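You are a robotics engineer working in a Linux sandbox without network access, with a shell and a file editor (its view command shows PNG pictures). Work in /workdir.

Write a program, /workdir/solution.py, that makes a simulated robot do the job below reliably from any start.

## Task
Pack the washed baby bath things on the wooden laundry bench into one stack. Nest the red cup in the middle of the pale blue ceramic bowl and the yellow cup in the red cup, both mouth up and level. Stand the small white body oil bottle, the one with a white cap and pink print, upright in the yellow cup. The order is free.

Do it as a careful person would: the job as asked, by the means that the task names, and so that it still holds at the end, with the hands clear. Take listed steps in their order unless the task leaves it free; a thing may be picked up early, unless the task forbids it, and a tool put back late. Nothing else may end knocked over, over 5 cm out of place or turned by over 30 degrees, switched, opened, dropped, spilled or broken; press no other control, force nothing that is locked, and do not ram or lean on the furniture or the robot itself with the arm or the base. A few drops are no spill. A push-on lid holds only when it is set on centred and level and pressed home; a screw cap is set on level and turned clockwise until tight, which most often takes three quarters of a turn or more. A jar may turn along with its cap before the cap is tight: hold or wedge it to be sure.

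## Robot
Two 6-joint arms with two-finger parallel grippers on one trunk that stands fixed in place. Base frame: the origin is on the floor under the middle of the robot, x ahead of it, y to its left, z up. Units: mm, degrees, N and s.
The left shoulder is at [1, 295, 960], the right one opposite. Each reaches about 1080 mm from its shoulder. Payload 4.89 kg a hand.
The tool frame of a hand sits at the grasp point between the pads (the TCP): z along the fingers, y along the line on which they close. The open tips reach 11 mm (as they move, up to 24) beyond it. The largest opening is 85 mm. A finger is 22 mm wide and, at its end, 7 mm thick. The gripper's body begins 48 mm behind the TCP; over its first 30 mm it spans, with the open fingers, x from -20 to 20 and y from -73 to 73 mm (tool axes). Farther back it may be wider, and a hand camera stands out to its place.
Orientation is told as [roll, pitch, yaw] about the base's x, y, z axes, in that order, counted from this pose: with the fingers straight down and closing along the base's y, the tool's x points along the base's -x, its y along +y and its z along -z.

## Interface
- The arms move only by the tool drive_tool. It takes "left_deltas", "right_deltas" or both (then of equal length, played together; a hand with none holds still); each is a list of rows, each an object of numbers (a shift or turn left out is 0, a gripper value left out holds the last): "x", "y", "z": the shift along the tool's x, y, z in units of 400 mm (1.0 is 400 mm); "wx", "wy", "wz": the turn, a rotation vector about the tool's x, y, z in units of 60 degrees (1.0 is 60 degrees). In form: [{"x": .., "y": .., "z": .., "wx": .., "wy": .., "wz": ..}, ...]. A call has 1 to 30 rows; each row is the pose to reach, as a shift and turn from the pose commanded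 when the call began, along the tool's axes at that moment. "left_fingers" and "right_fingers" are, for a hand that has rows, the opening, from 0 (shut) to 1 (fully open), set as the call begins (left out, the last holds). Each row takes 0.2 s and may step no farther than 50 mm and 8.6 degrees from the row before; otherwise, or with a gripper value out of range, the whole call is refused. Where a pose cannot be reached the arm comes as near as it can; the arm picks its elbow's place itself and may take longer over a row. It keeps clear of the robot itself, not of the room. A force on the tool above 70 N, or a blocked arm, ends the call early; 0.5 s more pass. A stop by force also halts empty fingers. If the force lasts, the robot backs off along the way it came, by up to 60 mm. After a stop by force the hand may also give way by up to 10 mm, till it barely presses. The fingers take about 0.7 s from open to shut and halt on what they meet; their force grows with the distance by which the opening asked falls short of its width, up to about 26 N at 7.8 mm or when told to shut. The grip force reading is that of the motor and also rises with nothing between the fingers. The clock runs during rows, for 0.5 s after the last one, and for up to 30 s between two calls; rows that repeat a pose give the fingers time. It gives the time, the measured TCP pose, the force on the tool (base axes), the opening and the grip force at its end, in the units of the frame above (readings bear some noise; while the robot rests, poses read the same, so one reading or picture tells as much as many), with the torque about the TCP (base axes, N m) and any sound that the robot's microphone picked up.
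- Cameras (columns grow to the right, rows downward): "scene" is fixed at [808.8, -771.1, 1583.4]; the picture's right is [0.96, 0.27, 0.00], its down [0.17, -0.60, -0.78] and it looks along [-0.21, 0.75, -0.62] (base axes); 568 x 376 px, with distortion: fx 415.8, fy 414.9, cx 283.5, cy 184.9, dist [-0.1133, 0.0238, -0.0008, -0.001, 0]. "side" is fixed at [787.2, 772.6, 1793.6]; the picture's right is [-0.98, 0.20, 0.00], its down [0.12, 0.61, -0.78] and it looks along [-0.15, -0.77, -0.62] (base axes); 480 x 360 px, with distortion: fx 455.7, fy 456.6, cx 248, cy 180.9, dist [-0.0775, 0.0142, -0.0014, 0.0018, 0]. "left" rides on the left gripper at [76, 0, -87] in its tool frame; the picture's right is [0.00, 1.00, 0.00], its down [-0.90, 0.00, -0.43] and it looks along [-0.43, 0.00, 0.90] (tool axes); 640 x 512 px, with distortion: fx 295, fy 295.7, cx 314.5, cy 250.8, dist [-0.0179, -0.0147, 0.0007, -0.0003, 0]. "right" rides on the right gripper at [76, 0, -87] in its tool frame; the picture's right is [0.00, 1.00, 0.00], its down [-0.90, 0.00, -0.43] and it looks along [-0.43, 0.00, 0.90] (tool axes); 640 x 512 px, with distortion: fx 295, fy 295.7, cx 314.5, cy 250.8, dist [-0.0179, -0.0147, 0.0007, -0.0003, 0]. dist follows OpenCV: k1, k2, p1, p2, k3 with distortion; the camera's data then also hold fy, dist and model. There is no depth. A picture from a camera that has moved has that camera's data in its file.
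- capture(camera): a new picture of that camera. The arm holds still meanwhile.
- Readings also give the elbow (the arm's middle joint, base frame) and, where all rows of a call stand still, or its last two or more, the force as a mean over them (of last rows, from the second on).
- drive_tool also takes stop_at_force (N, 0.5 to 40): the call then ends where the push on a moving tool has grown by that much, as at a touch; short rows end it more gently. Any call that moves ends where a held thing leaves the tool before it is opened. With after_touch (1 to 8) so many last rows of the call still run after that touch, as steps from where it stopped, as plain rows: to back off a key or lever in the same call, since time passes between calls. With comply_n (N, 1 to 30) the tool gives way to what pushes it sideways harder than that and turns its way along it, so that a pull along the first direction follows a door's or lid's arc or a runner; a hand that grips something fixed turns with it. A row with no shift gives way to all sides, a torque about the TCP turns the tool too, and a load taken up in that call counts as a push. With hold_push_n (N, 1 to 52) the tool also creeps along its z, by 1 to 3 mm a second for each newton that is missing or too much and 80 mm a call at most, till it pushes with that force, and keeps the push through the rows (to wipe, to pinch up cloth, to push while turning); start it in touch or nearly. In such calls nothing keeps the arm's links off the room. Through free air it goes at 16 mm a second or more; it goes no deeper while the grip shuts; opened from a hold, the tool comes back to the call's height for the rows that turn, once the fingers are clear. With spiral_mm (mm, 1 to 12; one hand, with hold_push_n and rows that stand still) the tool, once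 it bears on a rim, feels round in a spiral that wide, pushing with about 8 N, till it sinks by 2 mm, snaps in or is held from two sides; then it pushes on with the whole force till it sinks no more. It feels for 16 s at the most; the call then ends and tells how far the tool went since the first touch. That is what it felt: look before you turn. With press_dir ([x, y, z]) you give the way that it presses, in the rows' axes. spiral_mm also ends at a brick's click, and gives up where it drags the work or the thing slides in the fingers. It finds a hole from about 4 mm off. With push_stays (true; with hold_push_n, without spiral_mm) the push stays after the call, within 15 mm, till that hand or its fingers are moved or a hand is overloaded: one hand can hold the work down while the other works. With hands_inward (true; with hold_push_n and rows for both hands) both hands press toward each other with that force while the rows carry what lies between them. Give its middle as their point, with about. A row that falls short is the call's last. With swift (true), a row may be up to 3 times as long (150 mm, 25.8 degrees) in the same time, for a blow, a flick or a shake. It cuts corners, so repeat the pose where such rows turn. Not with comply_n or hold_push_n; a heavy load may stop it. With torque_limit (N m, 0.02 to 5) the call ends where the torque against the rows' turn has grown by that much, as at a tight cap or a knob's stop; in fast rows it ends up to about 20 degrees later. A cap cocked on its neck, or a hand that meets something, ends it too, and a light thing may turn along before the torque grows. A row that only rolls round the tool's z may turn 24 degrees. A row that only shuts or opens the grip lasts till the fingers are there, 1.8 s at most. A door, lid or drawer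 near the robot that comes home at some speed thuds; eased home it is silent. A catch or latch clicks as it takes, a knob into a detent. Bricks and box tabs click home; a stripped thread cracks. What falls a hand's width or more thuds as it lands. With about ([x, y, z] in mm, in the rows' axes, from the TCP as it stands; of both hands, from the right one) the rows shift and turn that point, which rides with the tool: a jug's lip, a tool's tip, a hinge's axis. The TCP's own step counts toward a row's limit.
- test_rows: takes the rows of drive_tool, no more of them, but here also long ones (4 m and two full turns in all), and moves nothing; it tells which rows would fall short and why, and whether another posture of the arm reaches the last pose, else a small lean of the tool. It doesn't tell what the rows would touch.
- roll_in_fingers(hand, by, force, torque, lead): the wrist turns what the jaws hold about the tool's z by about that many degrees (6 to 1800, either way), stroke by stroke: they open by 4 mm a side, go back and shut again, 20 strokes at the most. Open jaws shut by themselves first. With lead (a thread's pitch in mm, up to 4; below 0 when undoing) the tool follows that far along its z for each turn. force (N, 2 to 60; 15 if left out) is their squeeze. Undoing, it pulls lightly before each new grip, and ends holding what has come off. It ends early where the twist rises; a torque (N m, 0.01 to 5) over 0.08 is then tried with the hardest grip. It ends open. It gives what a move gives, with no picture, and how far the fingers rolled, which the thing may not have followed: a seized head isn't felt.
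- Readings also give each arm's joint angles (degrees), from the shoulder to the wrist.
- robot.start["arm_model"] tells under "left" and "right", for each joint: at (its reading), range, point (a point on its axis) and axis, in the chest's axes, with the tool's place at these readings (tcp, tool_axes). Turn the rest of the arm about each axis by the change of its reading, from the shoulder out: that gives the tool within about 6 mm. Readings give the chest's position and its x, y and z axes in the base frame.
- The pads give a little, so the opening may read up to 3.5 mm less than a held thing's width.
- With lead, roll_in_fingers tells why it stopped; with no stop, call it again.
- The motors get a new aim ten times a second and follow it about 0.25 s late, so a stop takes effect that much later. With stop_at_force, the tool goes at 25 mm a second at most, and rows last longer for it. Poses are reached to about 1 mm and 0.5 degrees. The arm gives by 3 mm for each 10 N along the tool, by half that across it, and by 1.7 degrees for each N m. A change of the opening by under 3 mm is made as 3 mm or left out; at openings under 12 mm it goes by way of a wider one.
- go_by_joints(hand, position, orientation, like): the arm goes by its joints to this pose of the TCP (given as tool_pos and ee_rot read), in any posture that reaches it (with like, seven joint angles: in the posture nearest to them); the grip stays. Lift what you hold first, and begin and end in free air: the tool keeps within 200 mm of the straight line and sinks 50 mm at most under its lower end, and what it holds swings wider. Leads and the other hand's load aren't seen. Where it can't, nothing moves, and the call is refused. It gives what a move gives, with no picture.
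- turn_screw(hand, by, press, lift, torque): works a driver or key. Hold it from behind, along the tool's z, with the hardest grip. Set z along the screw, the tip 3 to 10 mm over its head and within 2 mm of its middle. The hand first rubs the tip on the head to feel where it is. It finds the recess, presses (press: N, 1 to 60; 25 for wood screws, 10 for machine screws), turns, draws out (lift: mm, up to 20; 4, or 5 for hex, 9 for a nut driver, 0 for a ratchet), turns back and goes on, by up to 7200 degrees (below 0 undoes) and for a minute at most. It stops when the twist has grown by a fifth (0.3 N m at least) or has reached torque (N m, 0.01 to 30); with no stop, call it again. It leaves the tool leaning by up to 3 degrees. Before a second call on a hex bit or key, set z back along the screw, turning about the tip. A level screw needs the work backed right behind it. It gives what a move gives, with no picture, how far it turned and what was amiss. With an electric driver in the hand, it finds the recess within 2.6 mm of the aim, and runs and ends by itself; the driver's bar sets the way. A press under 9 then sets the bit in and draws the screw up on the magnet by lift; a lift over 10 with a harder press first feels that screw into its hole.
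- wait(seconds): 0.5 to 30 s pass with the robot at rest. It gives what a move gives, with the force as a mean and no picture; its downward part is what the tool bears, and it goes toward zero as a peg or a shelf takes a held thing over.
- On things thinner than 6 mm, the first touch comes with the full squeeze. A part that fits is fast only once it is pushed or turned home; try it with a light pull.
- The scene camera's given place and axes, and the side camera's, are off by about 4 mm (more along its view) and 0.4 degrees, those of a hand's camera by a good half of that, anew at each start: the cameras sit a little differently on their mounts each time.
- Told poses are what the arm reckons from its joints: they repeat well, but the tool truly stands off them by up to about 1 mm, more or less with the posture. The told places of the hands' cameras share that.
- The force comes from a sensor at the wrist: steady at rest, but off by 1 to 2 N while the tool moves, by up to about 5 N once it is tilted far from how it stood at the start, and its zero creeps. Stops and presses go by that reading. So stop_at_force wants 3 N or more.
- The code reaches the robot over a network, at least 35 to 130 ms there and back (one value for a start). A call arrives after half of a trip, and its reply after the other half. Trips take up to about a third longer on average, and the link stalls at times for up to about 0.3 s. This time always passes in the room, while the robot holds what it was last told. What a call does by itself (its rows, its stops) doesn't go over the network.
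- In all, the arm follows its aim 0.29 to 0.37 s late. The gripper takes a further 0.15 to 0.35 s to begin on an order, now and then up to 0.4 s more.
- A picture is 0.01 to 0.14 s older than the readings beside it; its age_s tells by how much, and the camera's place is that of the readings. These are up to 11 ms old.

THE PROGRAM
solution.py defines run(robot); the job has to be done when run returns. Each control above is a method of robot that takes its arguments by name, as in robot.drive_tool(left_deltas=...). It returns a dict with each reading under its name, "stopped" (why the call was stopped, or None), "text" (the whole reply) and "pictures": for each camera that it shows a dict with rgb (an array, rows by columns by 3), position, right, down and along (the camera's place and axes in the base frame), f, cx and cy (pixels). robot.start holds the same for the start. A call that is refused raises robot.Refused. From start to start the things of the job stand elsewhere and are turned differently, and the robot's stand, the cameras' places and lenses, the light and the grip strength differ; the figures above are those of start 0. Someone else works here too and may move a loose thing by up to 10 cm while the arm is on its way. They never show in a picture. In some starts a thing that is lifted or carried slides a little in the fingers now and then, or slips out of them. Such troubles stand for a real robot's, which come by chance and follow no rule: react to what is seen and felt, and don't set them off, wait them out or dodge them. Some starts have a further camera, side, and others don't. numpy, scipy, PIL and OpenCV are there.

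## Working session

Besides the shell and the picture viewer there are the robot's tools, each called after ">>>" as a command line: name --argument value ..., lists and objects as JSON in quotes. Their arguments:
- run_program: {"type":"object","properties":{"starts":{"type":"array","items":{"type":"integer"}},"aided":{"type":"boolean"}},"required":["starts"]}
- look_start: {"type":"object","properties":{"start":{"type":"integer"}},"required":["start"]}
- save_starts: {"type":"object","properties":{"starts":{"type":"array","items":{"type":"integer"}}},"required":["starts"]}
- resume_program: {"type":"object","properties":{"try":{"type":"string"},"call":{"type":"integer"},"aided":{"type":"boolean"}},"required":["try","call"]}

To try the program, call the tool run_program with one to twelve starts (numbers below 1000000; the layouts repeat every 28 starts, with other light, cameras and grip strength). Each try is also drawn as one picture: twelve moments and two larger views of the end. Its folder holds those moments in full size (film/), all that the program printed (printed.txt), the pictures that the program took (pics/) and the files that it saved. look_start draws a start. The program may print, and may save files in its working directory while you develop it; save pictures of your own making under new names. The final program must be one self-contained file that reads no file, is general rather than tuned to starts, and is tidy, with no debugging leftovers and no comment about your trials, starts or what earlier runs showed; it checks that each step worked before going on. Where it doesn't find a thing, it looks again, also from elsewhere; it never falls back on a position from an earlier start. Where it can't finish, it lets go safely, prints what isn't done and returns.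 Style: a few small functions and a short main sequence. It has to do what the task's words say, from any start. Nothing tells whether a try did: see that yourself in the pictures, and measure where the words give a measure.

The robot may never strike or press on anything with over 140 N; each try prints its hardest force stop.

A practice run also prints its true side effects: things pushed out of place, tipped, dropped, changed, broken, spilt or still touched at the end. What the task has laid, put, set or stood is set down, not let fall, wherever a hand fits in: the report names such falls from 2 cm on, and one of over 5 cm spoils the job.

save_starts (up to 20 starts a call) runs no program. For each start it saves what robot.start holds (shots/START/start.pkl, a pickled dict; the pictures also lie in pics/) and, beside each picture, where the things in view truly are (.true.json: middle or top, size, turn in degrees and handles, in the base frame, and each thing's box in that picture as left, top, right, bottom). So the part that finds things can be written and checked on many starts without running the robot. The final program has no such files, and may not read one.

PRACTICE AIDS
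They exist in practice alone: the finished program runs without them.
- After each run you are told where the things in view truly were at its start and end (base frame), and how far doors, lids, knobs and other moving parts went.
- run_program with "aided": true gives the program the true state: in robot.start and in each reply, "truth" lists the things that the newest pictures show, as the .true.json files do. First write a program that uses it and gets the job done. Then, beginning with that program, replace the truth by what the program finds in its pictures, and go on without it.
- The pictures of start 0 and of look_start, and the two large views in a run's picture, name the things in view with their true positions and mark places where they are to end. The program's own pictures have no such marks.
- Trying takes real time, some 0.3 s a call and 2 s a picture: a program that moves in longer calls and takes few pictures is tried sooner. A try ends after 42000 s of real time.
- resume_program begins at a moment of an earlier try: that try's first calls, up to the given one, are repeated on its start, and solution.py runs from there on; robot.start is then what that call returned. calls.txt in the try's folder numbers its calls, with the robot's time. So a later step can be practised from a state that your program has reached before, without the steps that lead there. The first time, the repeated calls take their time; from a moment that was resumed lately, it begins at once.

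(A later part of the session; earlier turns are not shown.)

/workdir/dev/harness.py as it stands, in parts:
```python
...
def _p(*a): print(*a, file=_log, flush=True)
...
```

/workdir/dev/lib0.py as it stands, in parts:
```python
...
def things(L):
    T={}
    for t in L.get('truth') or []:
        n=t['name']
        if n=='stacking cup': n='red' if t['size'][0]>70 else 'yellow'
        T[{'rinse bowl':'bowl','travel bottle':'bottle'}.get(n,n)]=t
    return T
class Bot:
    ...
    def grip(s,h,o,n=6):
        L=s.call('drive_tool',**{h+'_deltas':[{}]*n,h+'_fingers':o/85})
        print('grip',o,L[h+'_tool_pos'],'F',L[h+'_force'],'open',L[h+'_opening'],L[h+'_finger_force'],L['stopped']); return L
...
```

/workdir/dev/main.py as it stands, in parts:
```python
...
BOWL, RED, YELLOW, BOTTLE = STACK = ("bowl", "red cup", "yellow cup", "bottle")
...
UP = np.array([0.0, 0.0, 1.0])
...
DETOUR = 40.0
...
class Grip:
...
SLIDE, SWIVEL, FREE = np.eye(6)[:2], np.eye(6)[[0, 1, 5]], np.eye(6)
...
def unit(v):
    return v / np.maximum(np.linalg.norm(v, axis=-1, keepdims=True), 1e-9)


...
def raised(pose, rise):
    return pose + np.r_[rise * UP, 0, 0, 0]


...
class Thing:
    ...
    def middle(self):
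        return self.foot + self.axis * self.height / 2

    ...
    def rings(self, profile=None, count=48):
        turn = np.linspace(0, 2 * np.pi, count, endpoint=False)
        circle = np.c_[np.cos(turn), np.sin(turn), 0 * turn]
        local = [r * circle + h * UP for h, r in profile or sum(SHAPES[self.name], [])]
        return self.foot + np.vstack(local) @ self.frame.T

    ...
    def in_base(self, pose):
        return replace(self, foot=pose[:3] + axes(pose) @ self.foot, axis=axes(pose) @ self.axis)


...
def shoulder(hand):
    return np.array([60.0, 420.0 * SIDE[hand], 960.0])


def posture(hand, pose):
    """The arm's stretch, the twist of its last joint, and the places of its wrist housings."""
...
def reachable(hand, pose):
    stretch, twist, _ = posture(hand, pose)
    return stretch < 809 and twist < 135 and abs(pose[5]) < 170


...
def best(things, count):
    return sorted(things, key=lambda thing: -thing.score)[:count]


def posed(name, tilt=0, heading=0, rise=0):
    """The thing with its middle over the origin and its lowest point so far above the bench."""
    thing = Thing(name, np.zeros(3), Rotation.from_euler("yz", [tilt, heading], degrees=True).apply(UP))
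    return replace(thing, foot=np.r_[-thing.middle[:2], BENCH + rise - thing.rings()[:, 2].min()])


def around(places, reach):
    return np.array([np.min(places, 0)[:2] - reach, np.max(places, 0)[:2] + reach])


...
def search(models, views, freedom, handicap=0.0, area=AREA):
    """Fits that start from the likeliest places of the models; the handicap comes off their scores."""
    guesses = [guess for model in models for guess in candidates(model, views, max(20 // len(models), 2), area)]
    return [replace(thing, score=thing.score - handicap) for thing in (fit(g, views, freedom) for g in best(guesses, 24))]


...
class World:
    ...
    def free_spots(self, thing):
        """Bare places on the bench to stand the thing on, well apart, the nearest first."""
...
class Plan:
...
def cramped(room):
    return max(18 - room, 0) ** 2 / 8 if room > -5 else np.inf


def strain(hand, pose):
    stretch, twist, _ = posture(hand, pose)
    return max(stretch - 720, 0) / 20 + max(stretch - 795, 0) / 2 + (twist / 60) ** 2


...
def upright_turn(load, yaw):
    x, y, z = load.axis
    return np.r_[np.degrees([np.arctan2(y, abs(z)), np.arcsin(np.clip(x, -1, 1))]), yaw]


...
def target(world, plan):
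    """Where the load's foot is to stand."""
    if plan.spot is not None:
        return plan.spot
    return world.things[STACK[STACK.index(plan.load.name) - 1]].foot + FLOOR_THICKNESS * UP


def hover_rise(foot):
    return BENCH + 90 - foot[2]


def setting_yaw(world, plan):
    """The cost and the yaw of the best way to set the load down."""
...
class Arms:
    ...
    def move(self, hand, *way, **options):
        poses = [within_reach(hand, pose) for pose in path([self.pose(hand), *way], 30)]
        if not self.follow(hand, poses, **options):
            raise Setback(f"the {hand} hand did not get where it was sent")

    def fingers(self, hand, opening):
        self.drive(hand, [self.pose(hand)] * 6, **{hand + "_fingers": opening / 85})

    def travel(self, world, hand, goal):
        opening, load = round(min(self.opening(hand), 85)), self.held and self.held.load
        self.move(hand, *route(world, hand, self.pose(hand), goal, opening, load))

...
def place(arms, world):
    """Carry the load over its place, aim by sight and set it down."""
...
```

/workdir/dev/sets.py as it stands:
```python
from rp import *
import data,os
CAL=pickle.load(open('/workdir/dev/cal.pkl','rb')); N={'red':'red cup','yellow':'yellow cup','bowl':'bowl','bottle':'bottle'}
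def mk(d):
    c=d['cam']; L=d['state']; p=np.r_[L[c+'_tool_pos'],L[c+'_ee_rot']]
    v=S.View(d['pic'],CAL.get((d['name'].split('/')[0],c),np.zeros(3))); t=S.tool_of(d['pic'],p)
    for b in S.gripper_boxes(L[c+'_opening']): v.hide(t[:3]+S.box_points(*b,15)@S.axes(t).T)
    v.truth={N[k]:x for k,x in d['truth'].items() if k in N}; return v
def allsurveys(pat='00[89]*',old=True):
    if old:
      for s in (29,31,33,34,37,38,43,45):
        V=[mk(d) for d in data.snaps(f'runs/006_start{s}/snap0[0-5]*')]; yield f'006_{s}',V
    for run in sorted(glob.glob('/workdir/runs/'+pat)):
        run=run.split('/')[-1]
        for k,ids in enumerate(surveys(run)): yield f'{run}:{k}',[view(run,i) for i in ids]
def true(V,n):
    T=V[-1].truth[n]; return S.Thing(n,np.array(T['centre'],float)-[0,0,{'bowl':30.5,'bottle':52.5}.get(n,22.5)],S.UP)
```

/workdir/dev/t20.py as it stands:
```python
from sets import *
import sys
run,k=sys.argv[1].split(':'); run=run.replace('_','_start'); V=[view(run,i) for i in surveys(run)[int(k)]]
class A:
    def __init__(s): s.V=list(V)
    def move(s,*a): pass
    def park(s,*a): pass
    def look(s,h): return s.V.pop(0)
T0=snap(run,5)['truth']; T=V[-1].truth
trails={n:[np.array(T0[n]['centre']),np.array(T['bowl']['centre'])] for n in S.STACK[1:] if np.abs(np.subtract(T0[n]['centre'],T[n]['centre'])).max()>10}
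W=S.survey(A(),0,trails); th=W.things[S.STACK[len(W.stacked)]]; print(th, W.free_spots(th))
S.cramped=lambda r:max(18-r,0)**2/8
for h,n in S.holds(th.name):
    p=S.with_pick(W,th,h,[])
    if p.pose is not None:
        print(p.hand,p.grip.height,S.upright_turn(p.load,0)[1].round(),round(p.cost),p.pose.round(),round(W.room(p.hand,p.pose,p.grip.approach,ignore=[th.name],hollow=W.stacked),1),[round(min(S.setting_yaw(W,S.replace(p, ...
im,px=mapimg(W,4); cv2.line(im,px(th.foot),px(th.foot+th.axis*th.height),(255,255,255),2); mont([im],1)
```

View /workdir/dev/m1.png

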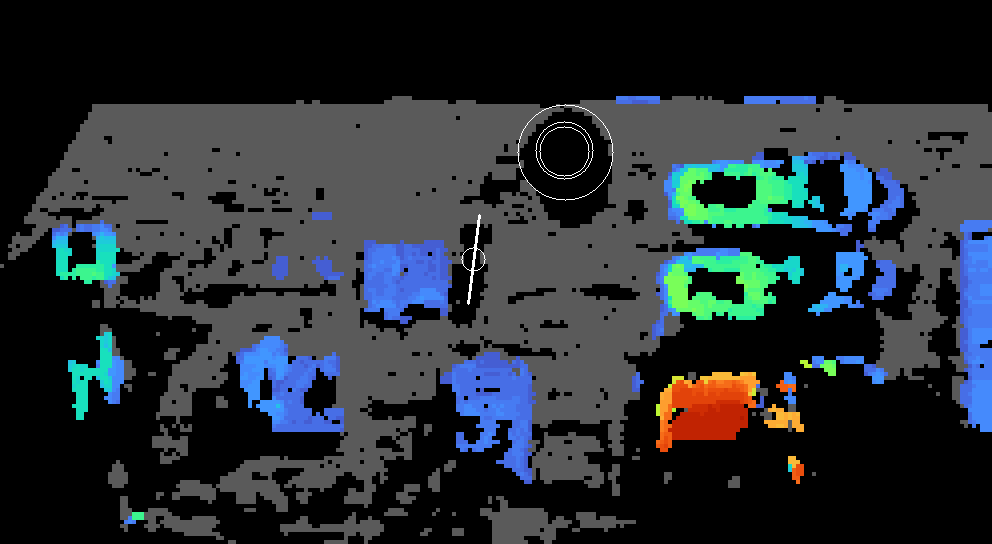

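```bash
cd /workdir/dev; cat > ed.py <<'E'
s=open('/workdir/dev/main.py').read()
def rep(a,b,n=1):
    global s
    assert s.count(a)==n,(a,s.count(a)); s=s.replace(a,b)
def between(a,b,new):
    global s
    i=s.index(a); j=s.index(b,i); s=s[:i]+new+s[j:]
def save(): open('/workdir/dev/main.py','w').write(s)
E
python - <<'E'
from ed import rep,between,save
between('    pitches: tuple       #','# Freedoms of a fit','''    pitches: tuple       # leans of the hand from the thing's axis, about the closing line
    nesting: float = -1  # largest pitch with which the hand fits into the stack
    rolls: tuple = (0,)  # leans of the hand along the closing line
    lays: bool = False   # serves only to lay a fallen thing down again, in a handier way


GRIPS = [
    Grip(RED, 45, 74, 12, 85, 77.5, 45, (0, 10, 20, 35, 45, 60), 20, rolls=(0, 9, -9)),
    Grip(YELLOW, 45, 64, 12, 80, 68, 45, (0, 10, 20, 35, 45, 60), 20),
    Grip(BOTTLE, 68, 32, 16, 62, 52, 80, (0, 15, 25, 35, 45, 55, 65, 80), 65),
    Grip(RED, 16, 67, 5, 77, 77, 70, (70, 85, 100, 115, 130), lays=True),
    Grip(YELLOW, 16, 58, 5, 70, 70, 70, (70, 85, 100, 115, 130), lays=True),
    Grip(BOTTLE, 55, 32, 6, 44, 44, 70, (60, 80, 100, 120, 135), lays=True),
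    Grip(BOTTLE, 14, 32, 6, 44, 44, 70, (80, 100, 120, 135), lays=True),
]

''')
between('def upright_turn','def holds','''def upright_turn(load, yaw):
    """The hand's turn with this yaw at which the load is upright."""
    x, y, z = load.axis
    return np.r_[np.degrees([np.arcsin(y), np.arctan2(x, -z)]), yaw]


def setting_pose(plan, foot, yaw):
    """The pose with this yaw that stands the load, or lays it, on the given place."""
    turn = upright_turn(plan.load, yaw)
    turn[1] -= plan.grip.lays * np.copysign(90, turn[1])
    load = plan.load.in_base(np.r_[0, 0, 0, turn])
    return np.r_[foot - [*load.middle[:2], load.rings()[:, 2].min()], turn]


''')
rep('''                yield Plan(hand, grip, load, grip.cost + (pitch / 20) ** 2 + abs(roll) / 3), abs(pitch) <= grip.nesting
''','''                cost = DETOUR if grip.lays else (pitch / 20) ** 2 + abs(roll) / 3
                yield Plan(hand, grip, load, cost), abs(pitch) <= grip.nesting
''')
between('def setting_yaw','def with_pick','''def setting_yaw(world, plan):
    """The cost and the yaw of the best way to set the load down; a laid load should point at the robot."""
    hand, load, foot = plan.hand, plan.load, target(world, plan)
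    stack = world.stacked if plan.spot is None else []
    options = dict(ignore=[load.name] + (stack if load.name != BOTTLE else []), hollow=stack)
    ways = [(np.inf, 0)]
    for yaw in range(-165, 166, 15):
        pose = setting_pose(plan, foot, yaw)
        above = raised(pose, hover_rise(foot))
        if reachable(hand, pose) and reachable(hand, above):
            room = world.room(hand, pose, plan.grip.release, **options)
            if plan.grip.lays:
                room = min(room, world.room(hand, raised(pose, 14), plan.grip.release, load, **options))
            away = load.in_base(pose).axis[:2] @ unit((foot - shoulder(hand))[:2])
            ways.append((cramped(room) + strain(hand, above) + 20 * (away + plan.grip.lays), yaw))
    return min(ways)


''')
rep('setting_pose(arms.held.load,','setting_pose(arms.held,',2)
rep('7), 11) > 0.15','7), 21) > 0.15')
between('    found = search([posed(name)], views, SLIDE)','    return next((thing for thing in best(found, 1)','''    doubt = 0.2 if name == BOTTLE else 0.1
    found = search([posed(name)], views, SLIDE)
    found += search([posed(name, on_side, heading) for heading in range(0, 360, 30)], views, SWIVEL, doubt)
    if trail:
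        askew = [posed(name, *how) for how in product((20, 50, 85), range(0, 360, 45), (6, 30, 55))]
        found += search(askew, views, FREE, doubt, around(trail, 110))
        found += search([posed(name, 180)], views, SLIDE, doubt, around(trail, 110))
''')
save()
E
python t16.py 013_131:1 013_133:1 013_134:1 013_135:1 013_135:2 013_138:2 013_138:5 013_139:1 013_139:2 012_116:0 010_119:1
```

```text
013_131:1 ['bowl'] [('bowl', [-2.0, -0.0, 0.0], 0, 0, 0.95), ('red cup', [-1.0, 2.0, -2.0], 84, 84, 0.48), ('yellow cup', [-1.0, -2.0, -0.0], 0, 0, 0.88), ('bottle', [-2.0, 1.0, 3.0], 0, 0, 0.83)] 11.2 247
   red cup right 122.4 [736.  -8. 946.  -0. -14.  46.] [ 682.5 -112.5  900. ] grip 16 70.0 -0.4 0.2
   yellow cup right 0.3 [ 676. -315.  951.    0.  -10.    0.] None grip 45 -10.0 40.3 0.6
   bottle left 5.5 [946.  41. 974.  -0. -35. -20.] None grip 68 -35.0 30.2 0.5
013_133:1 ['bowl', 'red cup'] [('bowl', [-1.0, 1.0, 0.0], 0, 0, 0.95), ('red cup', [-1.0, -0.0, -0.0], 0, 0, 0.76), ('yellow cup', [-1.0, 1.0, -0.0], 58, 57, 0.76), ('bottle', [-0.0, 1.0, 3.0], 0, 0, 0.62)] 11.9 304
   yellow cup left 24.7 [713. -61. 978.   0.  58.  64.] None grip 45 0.0 4.5 0.2
   bottle left 0.6 [792. 104. 976.   0. -15. -10.] None grip 68 -15.0 28.6 0.8
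013_134:1 ['bowl', 'red cup', 'yellow cup'] [('bowl', [-0.0, -1.0, 0.0], 0, 0, 0.84), ('red cup', [-1.0, 0.0, -0.0], 0, 0, 0.55), ('yellow cup', [-0.0, -0.0, -0.0], 0, 0, 0.82), ('bottle', [2.0, 1.0, -2.0], 88, 89, 0.66)] 14.2 321
   bottle left 57.1 [743.  37. 973. -14.  43.  31.] None grip 68 -45.0 -1.6 0.2
013_135:1 ['bowl', 'red cup', 'yellow cup'] [('bowl', [-2.0, -2.0, 0.0], 0, 0, 0.92), ('red cup', [-3.0, -0.0, -0.0], 0, 0, 0.43), ('yellow cup', [-2.0, -2.0, -0.0], 0, 0, 0.82)] 9.0 321
   'bottle'
013_135:2 ['bowl', 'red cup', 'yellow cup'] [('bowl', [-2.0, -2.0, 0.0], 0, 0, 0.94), ('red cup', [-2.0, -1.0, -0.0], 0, 0, 0.53), ('yellow cup', [-1.0, -2.0, -0.0], 0, 0, 0.86), ('bottle', [1.0, -1.0, 2.0], 90, 91, 0.69)] 9.6 330
   bottle right 32.7 [ 751. -261.  923.    0.   25.    1.] None grip 68 -65.0 5.5 0.2
013_138:2 ['bowl', 'red cup', 'yellow cup'] [('bowl', [-1.0, -1.0, 0.0], 0, 0, 0.96), ('red cup', [-1.0, 0.0, -0.0], 0, 0, 0.54), ('yellow cup', [0.0, -0.0, -0.0], 0, 0, 0.91), ('bottle', [1.0, -1.0, 3.0], 92, 92, 0.69)] 9.1 331
   bottle right 86.3 [781. -63. 937.   0.  -8.  -7.] [ 692.5 -117.5  900. ] grip 14 -100.0 15.0 0.7
013_138:5 ['bowl', 'red cup', 'yellow cup'] [('bowl', [-1.0, -1.0, 0.0], 0, 0, 0.95), ('red cup', [-0.0, -1.0, -0.0], 0, 0, 0.64), ('yellow cup', [0.0, -1.0, -0.0], 0, 0, 0.9), ('bottle', [1.0, -1.0, 3.0], 92, 92, 0.64)] 9.3 331
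   bottle right 96.1 [781. -66. 937.  10.  -8.  -8.] [ 687.5 -132.5  900. ] grip 14 -100.0 9.1 0.7
013_139:1 ['bowl'] [('bowl', [-2.0, -1.0, 0.0], 0, 0, 0.95), ('red cup', [-3.0, -2.0, 4.0], 82, 83, 0.49), ('yellow cup', [-1.0, 1.0, -0.0], 0, 0, 0.88), ('bottle', [-5.0, -0.0, 3.0], 0, 0, 0.7)] 10.1 331
   red cup right 105.4 [683. -35. 946.  -0. -37.  17.] [ 747.5 -127.5  900. ] grip 45 45.0 -4.0 0.2
   yellow cup right 0.0 [ 712. -409.  951.    0.    0.  -10.] None grip 45 0.0 42.1 0.5
   bottle right 3.8 [ 935. -244.  976.    0.  -15.   10.] None grip 68 -15.0 28.4 0.4
013_139:2 ['bowl'] [('bowl', [-3.0, -1.0, 0.0], 0, 0, 0.94), ('red cup', [-3.0, -0.0, 4.0], 83, 83, 0.57), ('yellow cup', [-1.0, 1.0, -0.0], 0, 0, 0.9), ('bottle', [-4.0, 0.0, 3.0], 0, 0, 0.72)] 10.1 332
   red cup right 102.3 [683. -34. 945.  -0. -38.  17.] [ 667.5 -127.5  900. ] grip 45 45.0 -3.4 0.2
   yellow cup right 0.0 [ 712. -409.  951.    0.    0.  -10.] None grip 45 0.0 42.1 0.4
   bottle right 3.8 [ 936. -243.  976.    0.  -15.   10.] None grip 68 -15.0 27.5 0.4
012_116:0 ['bowl'] [('bowl', [-0.0, -0.0, 0.0], 0, 0, 0.93), ('red cup', [-1.0, -1.0, -0.0], 0, 0, 0.69), ('yellow cup', [-1.0, -1.0, -0.0], 0, 0, 0.87), ('bottle', [1.0, 0.0, 3.0], 0, 0, 0.51)] 8.5 332
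   red cup left 18.1 [871.  48. 945.  -9.  10.  50.] None grip 45 10.0 11.0 0.6
   yellow cup right 0.0 [ 607. -219.  951.    0.    0.   10.] None grip 45 0.0 42.1 0.7
   bottle left 3.3 [796.  54. 976.   0.   0. -20.] None grip 68 0.0 52.6 0.7
010_119:1 ['bowl', 'red cup', 'yellow cup'] [('bowl', [-1.0, -1.0, 0.0], 0, 0, 0.97), ('red cup', [-1.0, -1.0, -0.0], 0, 0, 0.5), ('yellow cup', [-1.0, -1.0, -0.0], 0, 0, 0.89), ('bottle', [-2.0, 0.0, 3.0], 0, 0, 0.79)] 5.7 332
   bottle left 6.4 [920.  24. 975.   0. -25. -10.] None grip 68 -25.0 15.1 0.5
```

```bash
cd /workdir/dev; python t20.py 013_139:2 | tail -30; python t20.py 013_134:1 | tail -30
```

```text
Thing(name='red cup', foot=array([727.42596604, -20.00765992, 936.90494166]), axis=array([-0.94868528, -0.28823476,  0.13006526]), score=np.float32(0.5699695)) [array([ 667.5, -127.5,  900. ]), array([ 737.5, -132.5,  900. ]), array([662.5,  77.5, 900. ]), array([767.5,  72.5, 900. ]), array([842.5, -27.5, 900. ]), array([837.5,  42.5, 900. ]), array([837.5, -97.5, 900. ]), array([ 697.5, -192.5,  900. ]), array([902.5,  12.5, 900. ]), array([ 742.5, -247.5,  900. ])]
left 45 -60.0 78 [ 684.  -33.  946.   -0.   23. -163.] -4.7 [43, 45, 43, 93]
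left 45 -45.0 67 [ 683.  -34.  945.   -0.   38. -163.] -3.4 [2, 30, 0, 62]
left 45 -35.0 84 [ 682.  -33.  945.   14.   46. -151.] -6.6 [2, 32, 0, 49]
left 45 -20.0 77 [ 685.  -33.  943.   12.   61. -144.] -5.3 [2, 3, 4, 4]
left 45 20.0 86 [682. -34. 944.  -0. -63.  17.] -8.1 [4, 6, 1, 4]
left 45 20.0 92 [685. -33. 943. -29. -56.  52.] -8.4 [3, 7, 0, 3]
left 45 20.0 87 [685. -33. 943.  29. -56. -18.] -7.7 [2, 6, 2, 7]
left 45 35.0 67 [682. -34. 945.  -0. -48.  17.] -4.5 [4, 8, 7, 7]
left 45 45.0 63 [683. -34. 945.  -0. -38.  17.] -3.4 [4, 28, 28, 27]
left 45 60.0 74 [684. -33. 946.  -0. -23.  17.] -4.7 [4, 25, 82, 103]
left 16 70.0 81 [710. -25. 951.  -0. -13.  17.] -0.1 [8, 2, 4, 29]
left 16 85.0 85 [712. -22. 951. -10.   3.  18.] -0.8 [9, 999, 7, 14]
left 16 100.0 89 [715. -22. 951. -10.  17.  15.] -1.3 [19, 40, 3, 20]
right 45 20.0 86 [682. -34. 944.  -0. -63.  17.] -8.1 [0, 1, 2, 6]
right 45 20.0 91 [685. -33. 943. -29. -56.  52.] -8.4 [1, 1, 2, 6]
right 45 20.0 87 [685. -33. 943.  29. -56. -18.] -7.7 [1, 2, 3, 7]
right 45 35.0 66 [682. -34. 945.  -0. -48.  17.] -4.5 [2, 1, 4, 9]
right 45 45.0 62 [683. -34. 945.  -0. -38.  17.] -3.4 [1, 1, 4, 29]
right 45 60.0 73 [684. -33. 946.  -0. -23.  17.] -4.7 [1, 1, 3, 101]
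right 16 70.0 81 [710. -25. 951.  -0. -13.  17.] -0.1 [1, 9, 8, 7]
right 16 85.0 84 [713. -24. 951.  -0.   2.  17.] -0.6 [1, 9, 9, 14]
right 16 100.0 94 [716. -24. 951.  -0.  17.  17.] -1.6 [2, 14, 11, 43]
left 68 -45.0 57 [743.  37. 973. -14.  43.  31.] -1.6 [6, 6, 0, 0]
left 68 55.0 71 [ 743.   35.  974.   -0.  -33. -140.] -1.6 [18, 7, 4, 4]
left 68 65.0 64 [ 741.   35.  975.   11.  -23. -144.] -1.5 [999, 10, 324, 4]
left 68 80.0 64 [ 739.   34.  975.   10.   -8. -141.] -0.8 [999, 999, 999, 999]
left 55 -135.0 59 [720.  16. 980.   0. -47.  40.] 6.0 [97, 37, 102, 35]
left 55 -120.0 59 [721.  20. 982. -12. -31.  46.] 5.9 [73, 34, 54, 30]
left 55 -100.0 58 [725.  24. 985. -10. -11.  42.] 6.5 [46, 30, 41, 18]
left 55 -80.0 65 [729.  28. 985. -10.   8.  39.] 4.2 [29, 35, 18, 11]
left 55 -60.0 70 [736.  29. 983.  -0.  28.  40.] 3.7 [55, 29, 23, 17]
left 55 60.0 74 [ 736.   29.  983.   -0.  -28. -140.] 3.7 [52, 28, 27, 9]
left 55 80.0 68 [ 729.   28.  985.   10.   -8. -141.] 4.2 [13, 34, 5, 3]
left 55 100.0 60 [ 725.   24.  985.   10.   11. -138.] 6.5 [53, 30, 44, 15]
left 55 120.0 62 [ 721.   20.  982.   12.   31. -134.] 5.9 [74, 35, 41, 28]
left 55 135.0 62 [ 720.   16.  980.   -0.   47. -140.] 6.0 [99, 38, 42, 33]
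left 14 -135.0 83 [688. -11. 979.   0. -47.  40.] -0.3 [69, 37, 118, 36]
left 14 -120.0 78 [689.  -7. 981. -12. -31.  46.] 0.8 [53, 35, 83, 32]
left 14 -100.0 71 [694.  -3. 983. -10. -11.  42.] 2.6 [51, 30, 42, 25]
left 14 -80.0 66 [698.   1. 984. -10.   8.  39.] 3.8 [999, 26, 999, 15]
left 14 80.0 69 [ 698.    1.  984.   10.   -8. -141.] 3.8 [999, 27, 999, 4]
left 14 100.0 73 [ 694.   -3.  983.   10.   11. -138.] 2.6 [52, 32, 38, 24]
left 14 120.0 80 [ 689.   -7.  981.   12.   31. -134.] 0.8 [52, 35, 44, 32]
left 14 135.0 85 [ 688.  -11.  979.   -0.   47. -140.] -0.3 [52, 38, 94, 35]
right 55 -135.0 58 [720.  16. 980.   0. -47.  40.] 6.0 [50, 47, 106, 38]
right 55 -120.0 58 [721.  20. 982. -12. -31.  46.] 5.9 [45, 44, 41, 26]
right 55 -100.0 57 [725.  24. 985. -10. -11.  42.] 6.5 [37, 40, 51, 13]
right 55 -80.0 72 [729.  28. 985. -10.   8.  39.] 4.2 [25, 12, 999, 11]
right 14 -135.0 82 [688. -11. 979.   0. -47.  40.] -0.3 [79, 47, 85, 38]
right 14 -120.0 77 [689.  -7. 981. -12. -31.  46.] 0.8 [54, 44, 41, 26]
right 14 -100.0 70 [694.  -3. 983. -10. -11.  42.] 2.6 [49, 40, 41, 15]
right 14 -80.0 68 [698.   1. 984. -10.   8.  39.] 3.8 [30, 40, 999, 13]
```

```bash
cd /workdir/dev; cat > drop.py <<'E'

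# ======== dev: forced drops
import os, re
_n = int(re.findall(r'start(\d+)', os.getcwd())[-1]) if re.findall(r'start(\d+)', os.getcwd()) else None
_p('cwd', os.getcwd())
_place = place; _done = []
def place(arms, world):
    seed = _n if _n is not None else int(abs(arms.robot.start['left_tool_pos'][0] * 10 + arms.robot.start['pictures']['scene']['position'][0] * 10))
    name, off = SCEN[seed % len(SCEN)]; plan = arms.held
    if plan.load.name == name and not _done and plan.spot is None:
        _done.append(1); hand = plan.hand; foot = target(world, plan)
        if off >= 0:
            yaw = setting_yaw(world, plan)[1]
            d = unit((plan.pose[:3] - foot) * [1, 1, 0]) * off
            goal = raised(setting_pose(plan, foot + d, yaw), hover_rise(foot))
        else:
            p0 = upright_turn(plan.load, 0)[1]; opts = []
            for spot, yaw, sg in product(world.free_spots(world.things[name]), range(-150, 151, 30), (1, -1)):
                pitch = p0 + sg * -off
                if abs(pitch) > 84: continue
                for z in (55, 75, 95):
                    g = np.r_[spot + z * UP, 0, pitch, yaw]
                    if reachable(hand, g) and posture(hand, g)[1] < 110 and world.room(hand, g, 85, plan.load, ignore=[name]) > 8: opts.append((z + abs(yaw) / 10, g))
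            if not opts: return _place(arms, world)
            goal = min(opts, key=lambda o: o[0])[1]
        arms.travel(world, hand, goal)
        _p('!! DROP', name, off); arms.held = None
        arms.fingers(hand, min(85, plan.grip.width + 12)); arms.move(hand, raised(arms.pose(hand), 60)); arms.held = plan
        arms.fingers(hand, plan.grip.width - 10)
    return _place(arms, world)
SCEN = [(RED, -80), (RED, 40), (YELLOW, -80), (YELLOW, 40), (BOTTLE, 20), (BOTTLE, 11), (YELLOW, 26), (BOTTLE, 14), (BOTTLE, 62), (RED, 28)]
E
grep -h cwd ../runs/013*/log.txt | head -3; cat main.py harness.py drop.py > ../solution.py
```

```text
cwd /workdir/runs/013_start130
cwd /workdir/runs/013_start131
cwd /workdir/runs/013_start132
```

>>> run_program --starts '[140,131,142,133,134,145,146,147,138,139]' --aided true

```text
start 140: the program ran to its end; ended at 230 s after 102 calls; force stops 0; side effects: none; picture: runs/014_start140/film.png
truly, at the start (base frame, mm): stacking cup middle [873.0, 0.0, 923.0], turned 177.0 degrees; rinse bowl middle [636.0, 8.0, 930.0], turned -23.0 degrees; stacking cup middle [665.0, -334.0, 923.0], turned 70.0 degrees; travel bottle middle [645.0, -152.0, 952.0], turned 17.0 degrees; yellow cup top [665.0, -334.0, 904.0], turned 70.0 degrees; travel bottle cap middle [645.0, -152.0, 999.0], turned 17.0 degrees; leather shoe middle [694.0, 272.0, 949.0], turned 2.0 degrees; leather shoe middle [801.0, 262.0, 949.0], turned 2.0 degrees
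truly, at the end (base frame, mm): stacking cup middle [637.0, 7.0, 927.0], turned 78.0 degrees; rinse bowl middle [636.0, 7.0, 930.0], turned -23.0 degrees; stacking cup middle [637.0, 7.0, 931.0], turned 102.0 degrees; travel bottle middle [638.0, 5.0, 964.0], turned 38.0 degrees; yellow cup top [637.0, 7.0, 912.0], turned 102.0 degrees; leather shoe middle [694.0, 272.0, 949.0], turned 2.0 degrees; rechargeable battery middle [760.0, -415.0, 911.0], turned -90.0 degrees
truly, parts that move: polishing brush turns from 0 (shut) to 360 (open) degrees: -0 at the start, -0 to -0 on the way, -0 at the end; shoe polisher switch slides from 0 (shut) to 12 (open) mm: 0 at the start, 0 to 0 on the way, 0 at the end; battery tester button slides from 0 (shut) to 3 (open) mm: -0 at the start, -0 to -0 on the way, -0 at the end; battery charger switch slides from 0 (shut) to 12 (open) mm: 0 at the start, 0 to 0 on the way, 0 at the end; charger left slot spring slides from 0 (shut) to 4 (open) mm: -0 at the start, -0 to -0 on the way, -0 at the end; tester slot spring slides from 0 (shut) to 4 (open) mm: -0 at the start, -0 to -0 on the way, -0 at the end; detector test button slides from 0 (shut) to 3 (open) mm: -0 at the start, -0 to -0 on the way, -0 at the end; detector battery lid turns from 0 (shut) to 105 (open) degrees: -0 at the start, -0 to -0 on the way, -0 at the end
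Looking again: the red cup slipped out of the fingers.
The stack is complete.

start 131: the program ran to its end; ended at 796 s after 313 calls; force stops 0; side effects: none; picture: runs/014_start131/film.png
truly, at the start (base frame, mm): stacking cup middle [863.0, 110.0, 923.0], turned 0.0 degrees; rinse bowl middle [737.0, -11.0, 930.0], turned -71.0 degrees; stacking cup middle [678.0, -313.0, 923.0], turned 59.0 degrees; travel bottle middle [952.0, 38.0, 952.0], turned 31.0 degrees; yellow cup top [678.0, -313.0, 904.0], turned 59.0 degrees; leather shoe middle [744.0, 322.0, 949.0], turned 2.0 degrees; rechargeable battery middle [810.0, -310.0, 911.0], turned -90.0 degrees; rechargeable battery middle [810.0, -365.0, 911.0], turned -90.0 degrees; battery tray middle [810.0, -310.0, 906.0], turned -90.0 degrees; alkaline battery middle [810.0, -255.0, 911.0], turned -90.0 degrees; leather shoe middle [851.0, 312.0, 949.0], turned 2.0 degrees; battery tester button middle [836.0, -132.0, 921.0], slid to -0.0 (shut 0.0, open 3.0)
truly, at the end (base frame, mm): stacking cup middle [733.0, -8.0, 927.0], turned 38.0 degrees; rinse bowl middle [736.0, -10.0, 930.0], turned -69.0 degrees; stacking cup middle [734.0, -8.0, 931.0], turned 75.0 degrees; travel bottle middle [734.0, -6.0, 964.0], turned 21.0 degrees; yellow cup top [734.0, -8.0, 912.0], turned 75.0 degrees; leather shoe middle [744.0, 322.0, 949.0], turned 2.0 degrees
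truly, parts that move: battery tester button slides from 0 (shut) to 3 (open) mm: -0 at the start, -0 to -0 on the way, -0 at the end; polishing brush turns from 0 (shut) to 360 (open) degrees: -0 at the start, -0 to -0 on the way, -0 at the end; tester slot spring slides from 0 (shut) to 4 (open) mm: -0 at the start, -0 to -0 on the way, -0 at the end; battery charger switch slides from 0 (shut) to 12 (open) mm: 0 at the start, 0 to 0 on the way, 0 at the end; charger left slot spring slides from 0 (shut) to 4 (open) mm: -0 at the start, -0 to -0 on the way, -0 at the end; shoe polisher switch slides from 0 (shut) to 12 (open) mm: 0 at the start, 0 to 0 on the way, 0 at the end; detector test button slides from 0 (shut) to 3 (open) mm: -0 at the start, -0 to -0 on the way, -0 at the end; detector battery lid turns from 0 (shut) to 105 (open) degrees: -0 at the start, -0 to -0 on the way, -0 at the end
Looking again: the red cup slipped out of the fingers.
Looking again: the left hand did not get where it was sent.
Looking again: the right hand did not get where it was sent.
Looking again: the red cup is not where it was.
Looking again: the right hand did not get where it was sent.
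Looking again: the red cup is not where it was.
Looking again: the red cup is not where it was.
Looking again: the left hand did not get where it was sent.
Looking again: the left hand did not get where it was sent.
Not done: at the last look the stack still lacked the red cup, the yellow cup, the bottle.

start 142: the program ran to its end; ended at 493 s after 213 calls; force stops 0; side effects: yellow cup tipped; picture: runs/014_start142/film.png
truly, at the start (base frame, mm): stacking cup middle [836.0, 78.0, 923.0], turned -16.0 degrees; rinse bowl middle [694.0, 58.0, 930.0], turned 146.0 degrees; stacking cup middle [661.0, -163.0, 923.0], turned 113.0 degrees; travel bottle middle [900.0, -55.0, 952.0], turned 106.0 degrees; yellow cup top [661.0, -163.0, 904.0], turned 113.0 degrees
truly, at the end (base frame, mm): stacking cup middle [694.0, 58.0, 927.0], turned -16.0 degrees; rinse bowl middle [694.0, 58.0, 930.0], turned 146.0 degrees; stacking cup middle [557.0, -182.0, 28.0], turned -112.0 degrees; travel bottle middle [900.0, -55.0, 952.0], turned 106.0 degrees; yellow cup top [574.0, -191.0, 26.0], turned -112.0 degrees; leather shoe middle [744.0, 322.0, 949.0], turned 2.0 degrees
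truly, parts that move: polishing brush turns from 0 (shut) to 360 (open) degrees: -0 at the start, -0 to -0 on the way, -0 at the end; battery tester button slides from 0 (shut) to 3 (open) mm: -0 at the start, -0 to -0 on the way, -0 at the end; tester slot spring slides from 0 (shut) to 4 (open) mm: -0 at the start, -0 to -0 on the way, -0 at the end; battery charger switch slides from 0 (shut) to 12 (open) mm: 0 at the start, 0 to 0 on the way, 0 at the end; shoe polisher switch slides from 0 (shut) to 12 (open) mm: 0 at the start, 0 to 0 on the way, 0 at the end; charger left slot spring slides from 0 (shut) to 4 (open) mm: -0 at the start, -0 to -0 on the way, -0 at the end; detector test button slides from 0 (shut) to 3 (open) mm: -0 at the start, -0 to -0 on the way, -0 at the end; detector battery lid turns from 0 (shut) to 105 (open) degrees: -0 at the start, -0 to -0 on the way, -0 at the end
Looking again: the yellow cup is not where it was.
Looking again: the yellow cup slipped out of the fingers.
Looking again: the right hand did not get where it was sent.
Looking again: the yellow cup is not to be seen.
Looking again: the yellow cup is not to be seen.
Looking again: the yellow cup is not to be seen.
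Looking again: the yellow cup is not to be seen.
Looking again: the yellow cup is not to be seen.
Looking again: the yellow cup is not to be seen.
Looking again: the yellow cup is not to be seen.
Looking again: the yellow cup is not to be seen.
Looking again: the yellow cup is not to be seen.
Not done: at the last look the stack still lacked the yellow cup, the bottle.

start 133: the program ran to its end; ended at 200 s after 89 calls; force stops 0; side effects: none; picture: runs/014_start133/film.png
truly, at the start (base frame, mm): stacking cup middle [883.0, 6.0, 923.0], turned 56.0 degrees; rinse bowl middle [703.0, -85.0, 930.0], turned 169.0 degrees; stacking cup middle [701.0, -253.0, 923.0], turned -12.0 degrees; travel bottle middle [794.0, 102.0, 952.0], turned 171.0 degrees; yellow cup top [701.0, -253.0, 904.0], turned -12.0 degrees
truly, at the end (base frame, mm): stacking cup middle [704.0, -81.0, 927.0], turned 46.0 degrees; rinse bowl middle [703.0, -84.0, 930.0], turned 169.0 degrees; stacking cup middle [704.0, -81.0, 931.0], turned 15.0 degrees; travel bottle middle [702.0, -79.0, 964.0], turned 152.0 degrees; yellow cup top [704.0, -81.0, 912.0], turned 15.0 degrees; leather shoe middle [744.0, 322.0, 949.0], turned 2.0 degrees
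truly, parts that move: polishing brush turns from 0 (shut) to 360 (open) degrees: -0 at the start, -0 to -0 on the way, -0 at the end; battery tester button slides from 0 (shut) to 3 (open) mm: -0 at the start, -0 to -0 on the way, -0 at the end; tester slot spring slides from 0 (shut) to 4 (open) mm: -0 at the start, -0 to -0 on the way, -0 at the end; battery charger switch slides from 0 (shut) to 12 (open) mm: 0 at the start, 0 to 0 on the way, 0 at the end; shoe polisher switch slides from 0 (shut) to 12 (open) mm: 0 at the start, 0 to 0 on the way, 0 at the end; detector test button slides from 0 (shut) to 3 (open) mm: -0 at the start, -0 to -0 on the way, -0 at the end; detector battery lid turns from 0 (shut) to 105 (open) degrees: -0 at the start, -0 to -0 on the way, -0 at the end; charger left slot spring slides from 0 (shut) to 4 (open) mm: -0 at the start, -0 to -0 on the way, -0 at the end
Looking again: the yellow cup slipped out of the fingers.
The stack is complete.

start 134: the program ran to its end; ended at 348 s after 143 calls; force stops 0; side effects: none; picture: runs/014_start134/film.png
truly, at the start (base frame, mm): stacking cup middle [871.0, 39.0, 923.0], turned 96.0 degrees; rinse bowl middle [708.0, 32.0, 930.0], turned -40.0 degrees; stacking cup middle [663.0, -275.0, 923.0], turned -58.0 degrees; travel bottle middle [674.0, -120.0, 952.0], turned -25.0 degrees; yellow cup top [663.0, -275.0, 904.0], turned -58.0 degrees; leather shoe middle [744.0, 322.0, 949.0], turned 2.0 degrees; travel bottle cap middle [674.0, -120.0, 999.0], turned -25.0 degrees; leather shoe middle [851.0, 312.0, 949.0], turned 2.0 degrees
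truly, at the end (base frame, mm): stacking cup middle [706.0, 34.0, 927.0], turned 93.0 degrees; rinse bowl middle [708.0, 32.0, 930.0], turned -40.0 degrees; stacking cup middle [706.0, 34.0, 931.0], turned -45.0 degrees; travel bottle middle [708.0, 38.0, 964.0], turned -54.0 degrees; yellow cup top [706.0, 34.0, 912.0], turned -45.0 degrees; leather shoe middle [744.0, 322.0, 949.0], turned 2.0 degrees
truly, parts that move: polishing brush turns from 0 (shut) to 360 (open) degrees: -0 at the start, -0 to -0 on the way, -0 at the end; battery tester button slides from 0 (shut) to 3 (open) mm: -0 at the start, -0 to -0 on the way, -0 at the end; tester slot spring slides from 0 (shut) to 4 (open) mm: -0 at the start, -0 to -0 on the way, -0 at the end; battery charger switch slides from 0 (shut) to 12 (open) mm: 0 at the start, 0 to 0 on the way, 0 at the end; charger left slot spring slides from 0 (shut) to 4 (open) mm: -0 at the start, -0 to -0 on the way, -0 at the end; shoe polisher switch slides from 0 (shut) to 12 (open) mm: 0 at the start, 0 to 0 on the way, 0 at the end; detector test button slides from 0 (shut) to 3 (open) mm: -0 at the start, -0 to -0 on the way, -0 at the end; detector battery lid turns from 0 (shut) to 105 (open) degrees: -0 at the start, -0 to -0 on the way, -0 at the end
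Looking again: the red cup is not where it was.
Looking again: the bottle slipped out of the fingers.
Looking again: the yellow cup is not where it was.
The stack is complete.

start 145: the program ran to its end; ended at 297 s after 122 calls; force stops 0; side effects: none; picture: runs/014_start145/film.png
truly, at the start (base frame, mm): stacking cup middle [913.0, 110.0, 923.0], turned 0.0 degrees; rinse bowl middle [751.0, 54.0, 930.0], turned -129.0 degrees; stacking cup middle [736.0, -191.0, 923.0], turned 149.0 degrees; travel bottle middle [988.0, 63.0, 952.0], turned -28.0 degrees; yellow cup top [736.0, -191.0, 904.0], turned 149.0 degrees; leather shoe middle [794.0, 322.0, 949.0], turned 2.0 degrees
truly, at the end (base frame, mm): stacking cup middle [752.0, 50.0, 927.0], turned -87.0 degrees; rinse bowl middle [751.0, 54.0, 930.0], turned -129.0 degrees; stacking cup middle [752.0, 51.0, 931.0], turned 172.0 degrees; travel bottle middle [753.0, 50.0, 964.0], turned -63.0 degrees; yellow cup top [752.0, 51.0, 912.0], turned 172.0 degrees
truly, parts that move: battery tester button slides from 0 (shut) to 3 (open) mm: -0 at the start, -0 to -0 on the way, -0 at the end; polishing brush turns from 0 (shut) to 360 (open) degrees: -0 at the start, -0 to -0 on the way, -0 at the end; tester slot spring slides from 0 (shut) to 4 (open) mm: -0 at the start, -0 to -0 on the way, -0 at the end; detector test button slides from 0 (shut) to 3 (open) mm: -0 at the start, -0 to -0 on the way, -0 at the end; detector battery lid turns from 0 (shut) to 105 (open) degrees: -0 at the start, -0 to -0 on the way, -0 at the end; battery charger switch slides from 0 (shut) to 12 (open) mm: 0 at the start, 0 to 0 on the way, 0 at the end; charger left slot spring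 slides from 0 (shut) to 4 (open) mm: -0 at the start, -0 to -0 on the way, -0 at the end; charger right slot spring slides from 0 (shut) to 4 (open) mm: -0 at the start, -0 to -0 on the way, -0 at the end
Looking again: the red cup is not where it was.
Looking again: the bottle slipped out of the fingers.
The stack is complete.

start 146: the program ran to its end; ended at 191 s after 89 calls; force stops 0; side effects: none; picture: runs/014_start146/film.png
truly, at the start (base frame, mm): stacking cup middle [813.0, 60.0, 923.0], turned 0.0 degrees; rinse bowl middle [820.0, -65.0, 930.0], turned 175.0 degrees; stacking cup middle [644.0, -56.0, 923.0], turned -44.0 degrees; travel bottle middle [1011.0, -18.0, 952.0], turned 1.0 degrees; yellow cup top [644.0, -56.0, 904.0], turned -44.0 degrees; leather shoe middle [694.0, 272.0, 949.0], turned 2.0 degrees; leather shoe middle [801.0, 262.0, 949.0], turned 2.0 degrees
truly, at the end (base frame, mm): stacking cup middle [820.0, -66.0, 927.0], turned -44.0 degrees; rinse bowl middle [820.0, -65.0, 930.0], turned 175.0 degrees; stacking cup middle [820.0, -66.0, 931.0], turned -47.0 degrees; travel bottle middle [819.0, -66.0, 964.0], turned -23.0 degrees; yellow cup top [820.0, -66.0, 912.0], turned -47.0 degrees; leather shoe middle [694.0, 272.0, 949.0], turned 2.0 degrees; rechargeable battery middle [760.0, -415.0, 911.0], turned -90.0 degrees
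truly, parts that move: polishing brush turns from 0 (shut) to 360 (open) degrees: -0 at the start, -0 to -0 on the way, -0 at the end; shoe polisher switch slides from 0 (shut) to 12 (open) mm: 0 at the start, 0 to 0 on the way, 0 at the end; battery tester button slides from 0 (shut) to 3 (open) mm: -0 at the start, -0 to -0 on the way, -0 at the end; battery charger switch slides from 0 (shut) to 12 (open) mm: 0 at the start, 0 to 0 on the way, 0 at the end; charger left slot spring slides from 0 (shut) to 4 (open) mm: -0 at the start, -0 to -0 on the way, -0 at the end; tester slot spring slides from 0 (shut) to 4 (open) mm: -0 at the start, -0 to -0 on the way, -0 at the end; detector test button slides from 0 (shut) to 3 (open) mm: -0 at the start, -0 to -0 on the way, -0 at the end; detector battery lid turns from 0 (shut) to 105 (open) degrees: -0 at the start, -0 to -0 on the way, -0 at the end
Looking again: the yellow cup slipped out of the fingers.
The stack is complete.

start 147: the program ran to its end; ended at 521 s after 225 calls; force stops 0; side effects: body oil tipped; body oil on the floor; body oil/cap on the floor; body oil was dropped, not set down; picture: runs/014_start147/film.png
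truly, at the start (base frame, mm): stacking cup middle [821.0, -12.0, 923.0], turned 0.0 degrees; rinse bowl middle [680.0, 27.0, 930.0], turned -73.0 degrees; stacking cup middle [629.0, -376.0, 923.0], turned -96.0 degrees; travel bottle middle [925.0, 23.0, 952.0], turned -111.0 degrees; yellow cup top [629.0, -376.0, 904.0], turned -96.0 degrees; leather shoe middle [694.0, 272.0, 949.0], turned 2.0 degrees; alkaline battery middle [760.0, -305.0, 911.0], turned -90.0 degrees; rechargeable battery middle [760.0, -360.0, 911.0], turned -90.0 degrees; battery tester button middle [786.0, -182.0, 921.0], slid to -0.0 (shut 0.0, open 3.0); battery tray middle [760.0, -360.0, 906.0], turned -90.0 degrees; rechargeable battery middle [760.0, -415.0, 911.0], turned -90.0 degrees; battery tester middle [802.0, -200.0, 915.0], turned -90.0 degrees
truly, at the end (base frame, mm): stacking cup middle [677.0, 28.0, 927.0], turned -40.0 degrees; rinse bowl middle [680.0, 27.0, 930.0], turned -73.0 degrees; stacking cup middle [676.0, 28.0, 931.0], turned -48.0 degrees; travel bottle middle [408.0, -2.0, 14.0], turned -3.0 degrees; yellow cup top [676.0, 28.0, 912.0], turned -48.0 degrees; leather shoe middle [694.0, 272.0, 949.0], turned 2.0 degrees; rechargeable battery middle [760.0, -415.0, 911.0], turned -90.0 degrees
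truly, parts that move: battery tester button slides from 0 (shut) to 3 (open) mm: -0 at the start, -0 to -0 on the way, -0 at the end; polishing brush turns from 0 (shut) to 360 (open) degrees: -0 at the start, -0 to -0 on the way, -0 at the end; shoe polisher switch slides from 0 (shut) to 12 (open) mm: 0 at the start, 0 to 0 on the way, 0 at the end; battery charger switch slides from 0 (shut) to 12 (open) mm: 0 at the start, 0 to 0 on the way, 0 at the end; tester slot spring slides from 0 (shut) to 4 (open) mm: -0 at the start, -0 to -0 on the way, -0 at the end; detector test button slides from 0 (shut) to 3 (open) mm: -0 at the start, -0 to -0 on the way, -0 at the end; detector battery lid turns from 0 (shut) to 105 (open) degrees: -0 at the start, -0 to -0 on the way, -0 at the end; charger right slot spring slides from 0 (shut) to 4 (open) mm: -0 at the start, -0 to -0 on the way, -0 at the end
Looking again: the red cup is not where it was.
Looking again: the bottle slipped out of the fingers.
Looking again: the bottle slipped out of the fingers.
Looking again: the bottle is not to be seen.
Looking again: the bottle is not to be seen.
Looking again: the bottle is not to be seen.
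Looking again: the bottle is not to be seen.
Looking again: the bottle is not to be seen.
Looking again: the bottle is not to be seen.
Looking again: the bottle is not to be seen.
Looking again: the bottle is not to be seen.
Looking again: the bottle is not to be seen.
Not done: at the last look the stack still lacked the bottle.

start 138: the program ran to its end; ended at 275 s after 120 calls; force stops 0; side effects: none; picture: runs/014_start138/film.png
truly, at the start (base frame, mm): stacking cup middle [863.0, 110.0, 923.0], turned 0.0 degrees; rinse bowl middle [692.0, 49.0, 930.0], turned -145.0 degrees; stacking cup middle [664.0, -147.0, 923.0], turned -151.0 degrees; travel bottle middle [913.0, -37.0, 952.0], turned 65.0 degrees; yellow cup top [664.0, -147.0, 904.0], turned -151.0 degrees; alkaline battery middle [810.0, -255.0, 911.0], turned -90.0 degrees; tester slot spring middle [826.0, -180.0, 926.0], slid to -0.0 (shut 0.0, open 4.0); rechargeable battery middle [810.0, -310.0, 911.0], turned -90.0 degrees; battery tray middle [810.0, -310.0, 906.0], turned -90.0 degrees; battery tester button middle [836.0, -132.0, 921.0], slid to -0.0 (shut 0.0, open 3.0); rechargeable battery middle [810.0, -365.0, 911.0], turned -90.0 degrees
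truly, at the end (base frame, mm): stacking cup middle [693.0, 46.0, 927.0], turned -66.0 degrees; rinse bowl middle [692.0, 47.0, 930.0], turned -146.0 degrees; stacking cup middle [693.0, 46.0, 931.0], turned -131.0 degrees; travel bottle middle [692.0, 45.0, 964.0], turned 54.0 degrees; yellow cup top [693.0, 46.0, 912.0], turned -131.0 degrees; leather shoe middle [744.0, 322.0, 949.0], turned 2.0 degrees
truly, parts that move: tester slot spring slides from 0 (shut) to 4 (open) mm: -0 at the start, -0 to -0 on the way, -0 at the end; battery tester button slides from 0 (shut) to 3 (open) mm: -0 at the start, -0 to -0 on the way, -0 at the end; polishing brush turns from 0 (shut) to 360 (open) degrees: -0 at the start, -0 to -0 on the way, -0 at the end; battery charger switch slides from 0 (shut) to 12 (open) mm: 0 at the start, 0 to 0 on the way, 0 at the end; charger left slot spring slides from 0 (shut) to 4 (open) mm: -0 at the start, -0 to -0 on the way, -0 at the end; shoe polisher switch slides from 0 (shut) to 12 (open) mm: 0 at the start, 0 to 0 on the way, 0 at the end; detector test button slides from 0 (shut) to 3 (open) mm: -0 at the start, -0 to -0 on the way, -0 at the end; detector battery lid turns from 0 (shut) to 105 (open) degrees: -0 at the start, -0 to -0 on the way, -0 at the end
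Looking again: the red cup is not where it was.
Looking again: the bottle slipped out of the fingers.
The stack is complete.

start 139: the program ran to its end; ended at 614 s after 234 calls; force stops 0; side effects: red cup tipped; picture: runs/014_start139/film.png
truly, at the start (base frame, mm): stacking cup middle [863.0, 60.0, 923.0], turned 0.0 degrees; rinse bowl middle [711.0, -23.0, 930.0], turned 10.0 degrees; stacking cup middle [713.0, -410.0, 923.0], turned 62.0 degrees; travel bottle middle [942.0, -243.0, 952.0], turned -91.0 degrees; yellow cup top [713.0, -410.0, 904.0], turned 62.0 degrees; leather shoe middle [744.0, 272.0, 949.0], turned 2.0 degrees; alkaline battery middle [810.0, -305.0, 911.0], turned -90.0 degrees; rechargeable battery middle [810.0, -360.0, 911.0], turned -90.0 degrees; battery tray middle [810.0, -360.0, 906.0], turned -90.0 degrees
truly, at the end (base frame, mm): stacking cup middle [708.0, -24.0, 937.0], turned -65.0 degrees; rinse bowl middle [711.0, -23.0, 930.0], turned 10.0 degrees; stacking cup middle [713.0, -410.0, 923.0], turned 62.0 degrees; travel bottle middle [942.0, -243.0, 952.0], turned -91.0 degrees; yellow cup top [713.0, -410.0, 904.0], turned 62.0 degrees
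truly, parts that move: polishing brush turns from 0 (shut) to 360 (open) degrees: -0 at the start, -0 to -0 on the way, -0 at the end; shoe polisher switch slides from 0 (shut) to 12 (open) mm: 0 at the start, 0 to 0 on the way, 0 at the end; tester slot spring slides from 0 (shut) to 4 (open) mm: -0 at the start, -0 to -0 on the way, -0 at the end; battery tester button slides from 0 (shut) to 3 (open) mm: -0 at the start, -0 to -0 on the way, -0 at the end; detector test button slides from 0 (shut) to 3 (open) mm: -0 at the start, -0 to -0 on the way, -0 at the end; detector battery lid turns from 0 (shut) to 105 (open) degrees: -0 at the start, -0 to -0 on the way, -0 at the end; battery charger switch slides from 0 (shut) to 12 (open) mm: 0 at the start, 0 to 0 on the way, 0 at the end; charger left slot spring slides from 0 (shut) to 4 (open) mm: -0 at the start, -0 to -0 on the way, -0 at the end
Looking again: the red cup slipped out of the fingers.
Looking again: the red cup is not where it was.
Looking again: the left hand did not get where it was sent.
Looking again: the left hand did not get where it was sent.
Looking again: the left hand did not get where it was sent.
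Looking again: the red cup is not where it was.
Looking again: the left hand did not get where it was sent.
Looking again: the red cup is not where it was.
Looking again: the red cup is not where it was.
Looking again: the red cup is not where it was.
Looking again: the red cup is not where it was.
Looking again: the red cup is not where it was.
Not done: at the last look the stack still lacked the red cup, the yellow cup, the bottle.
```

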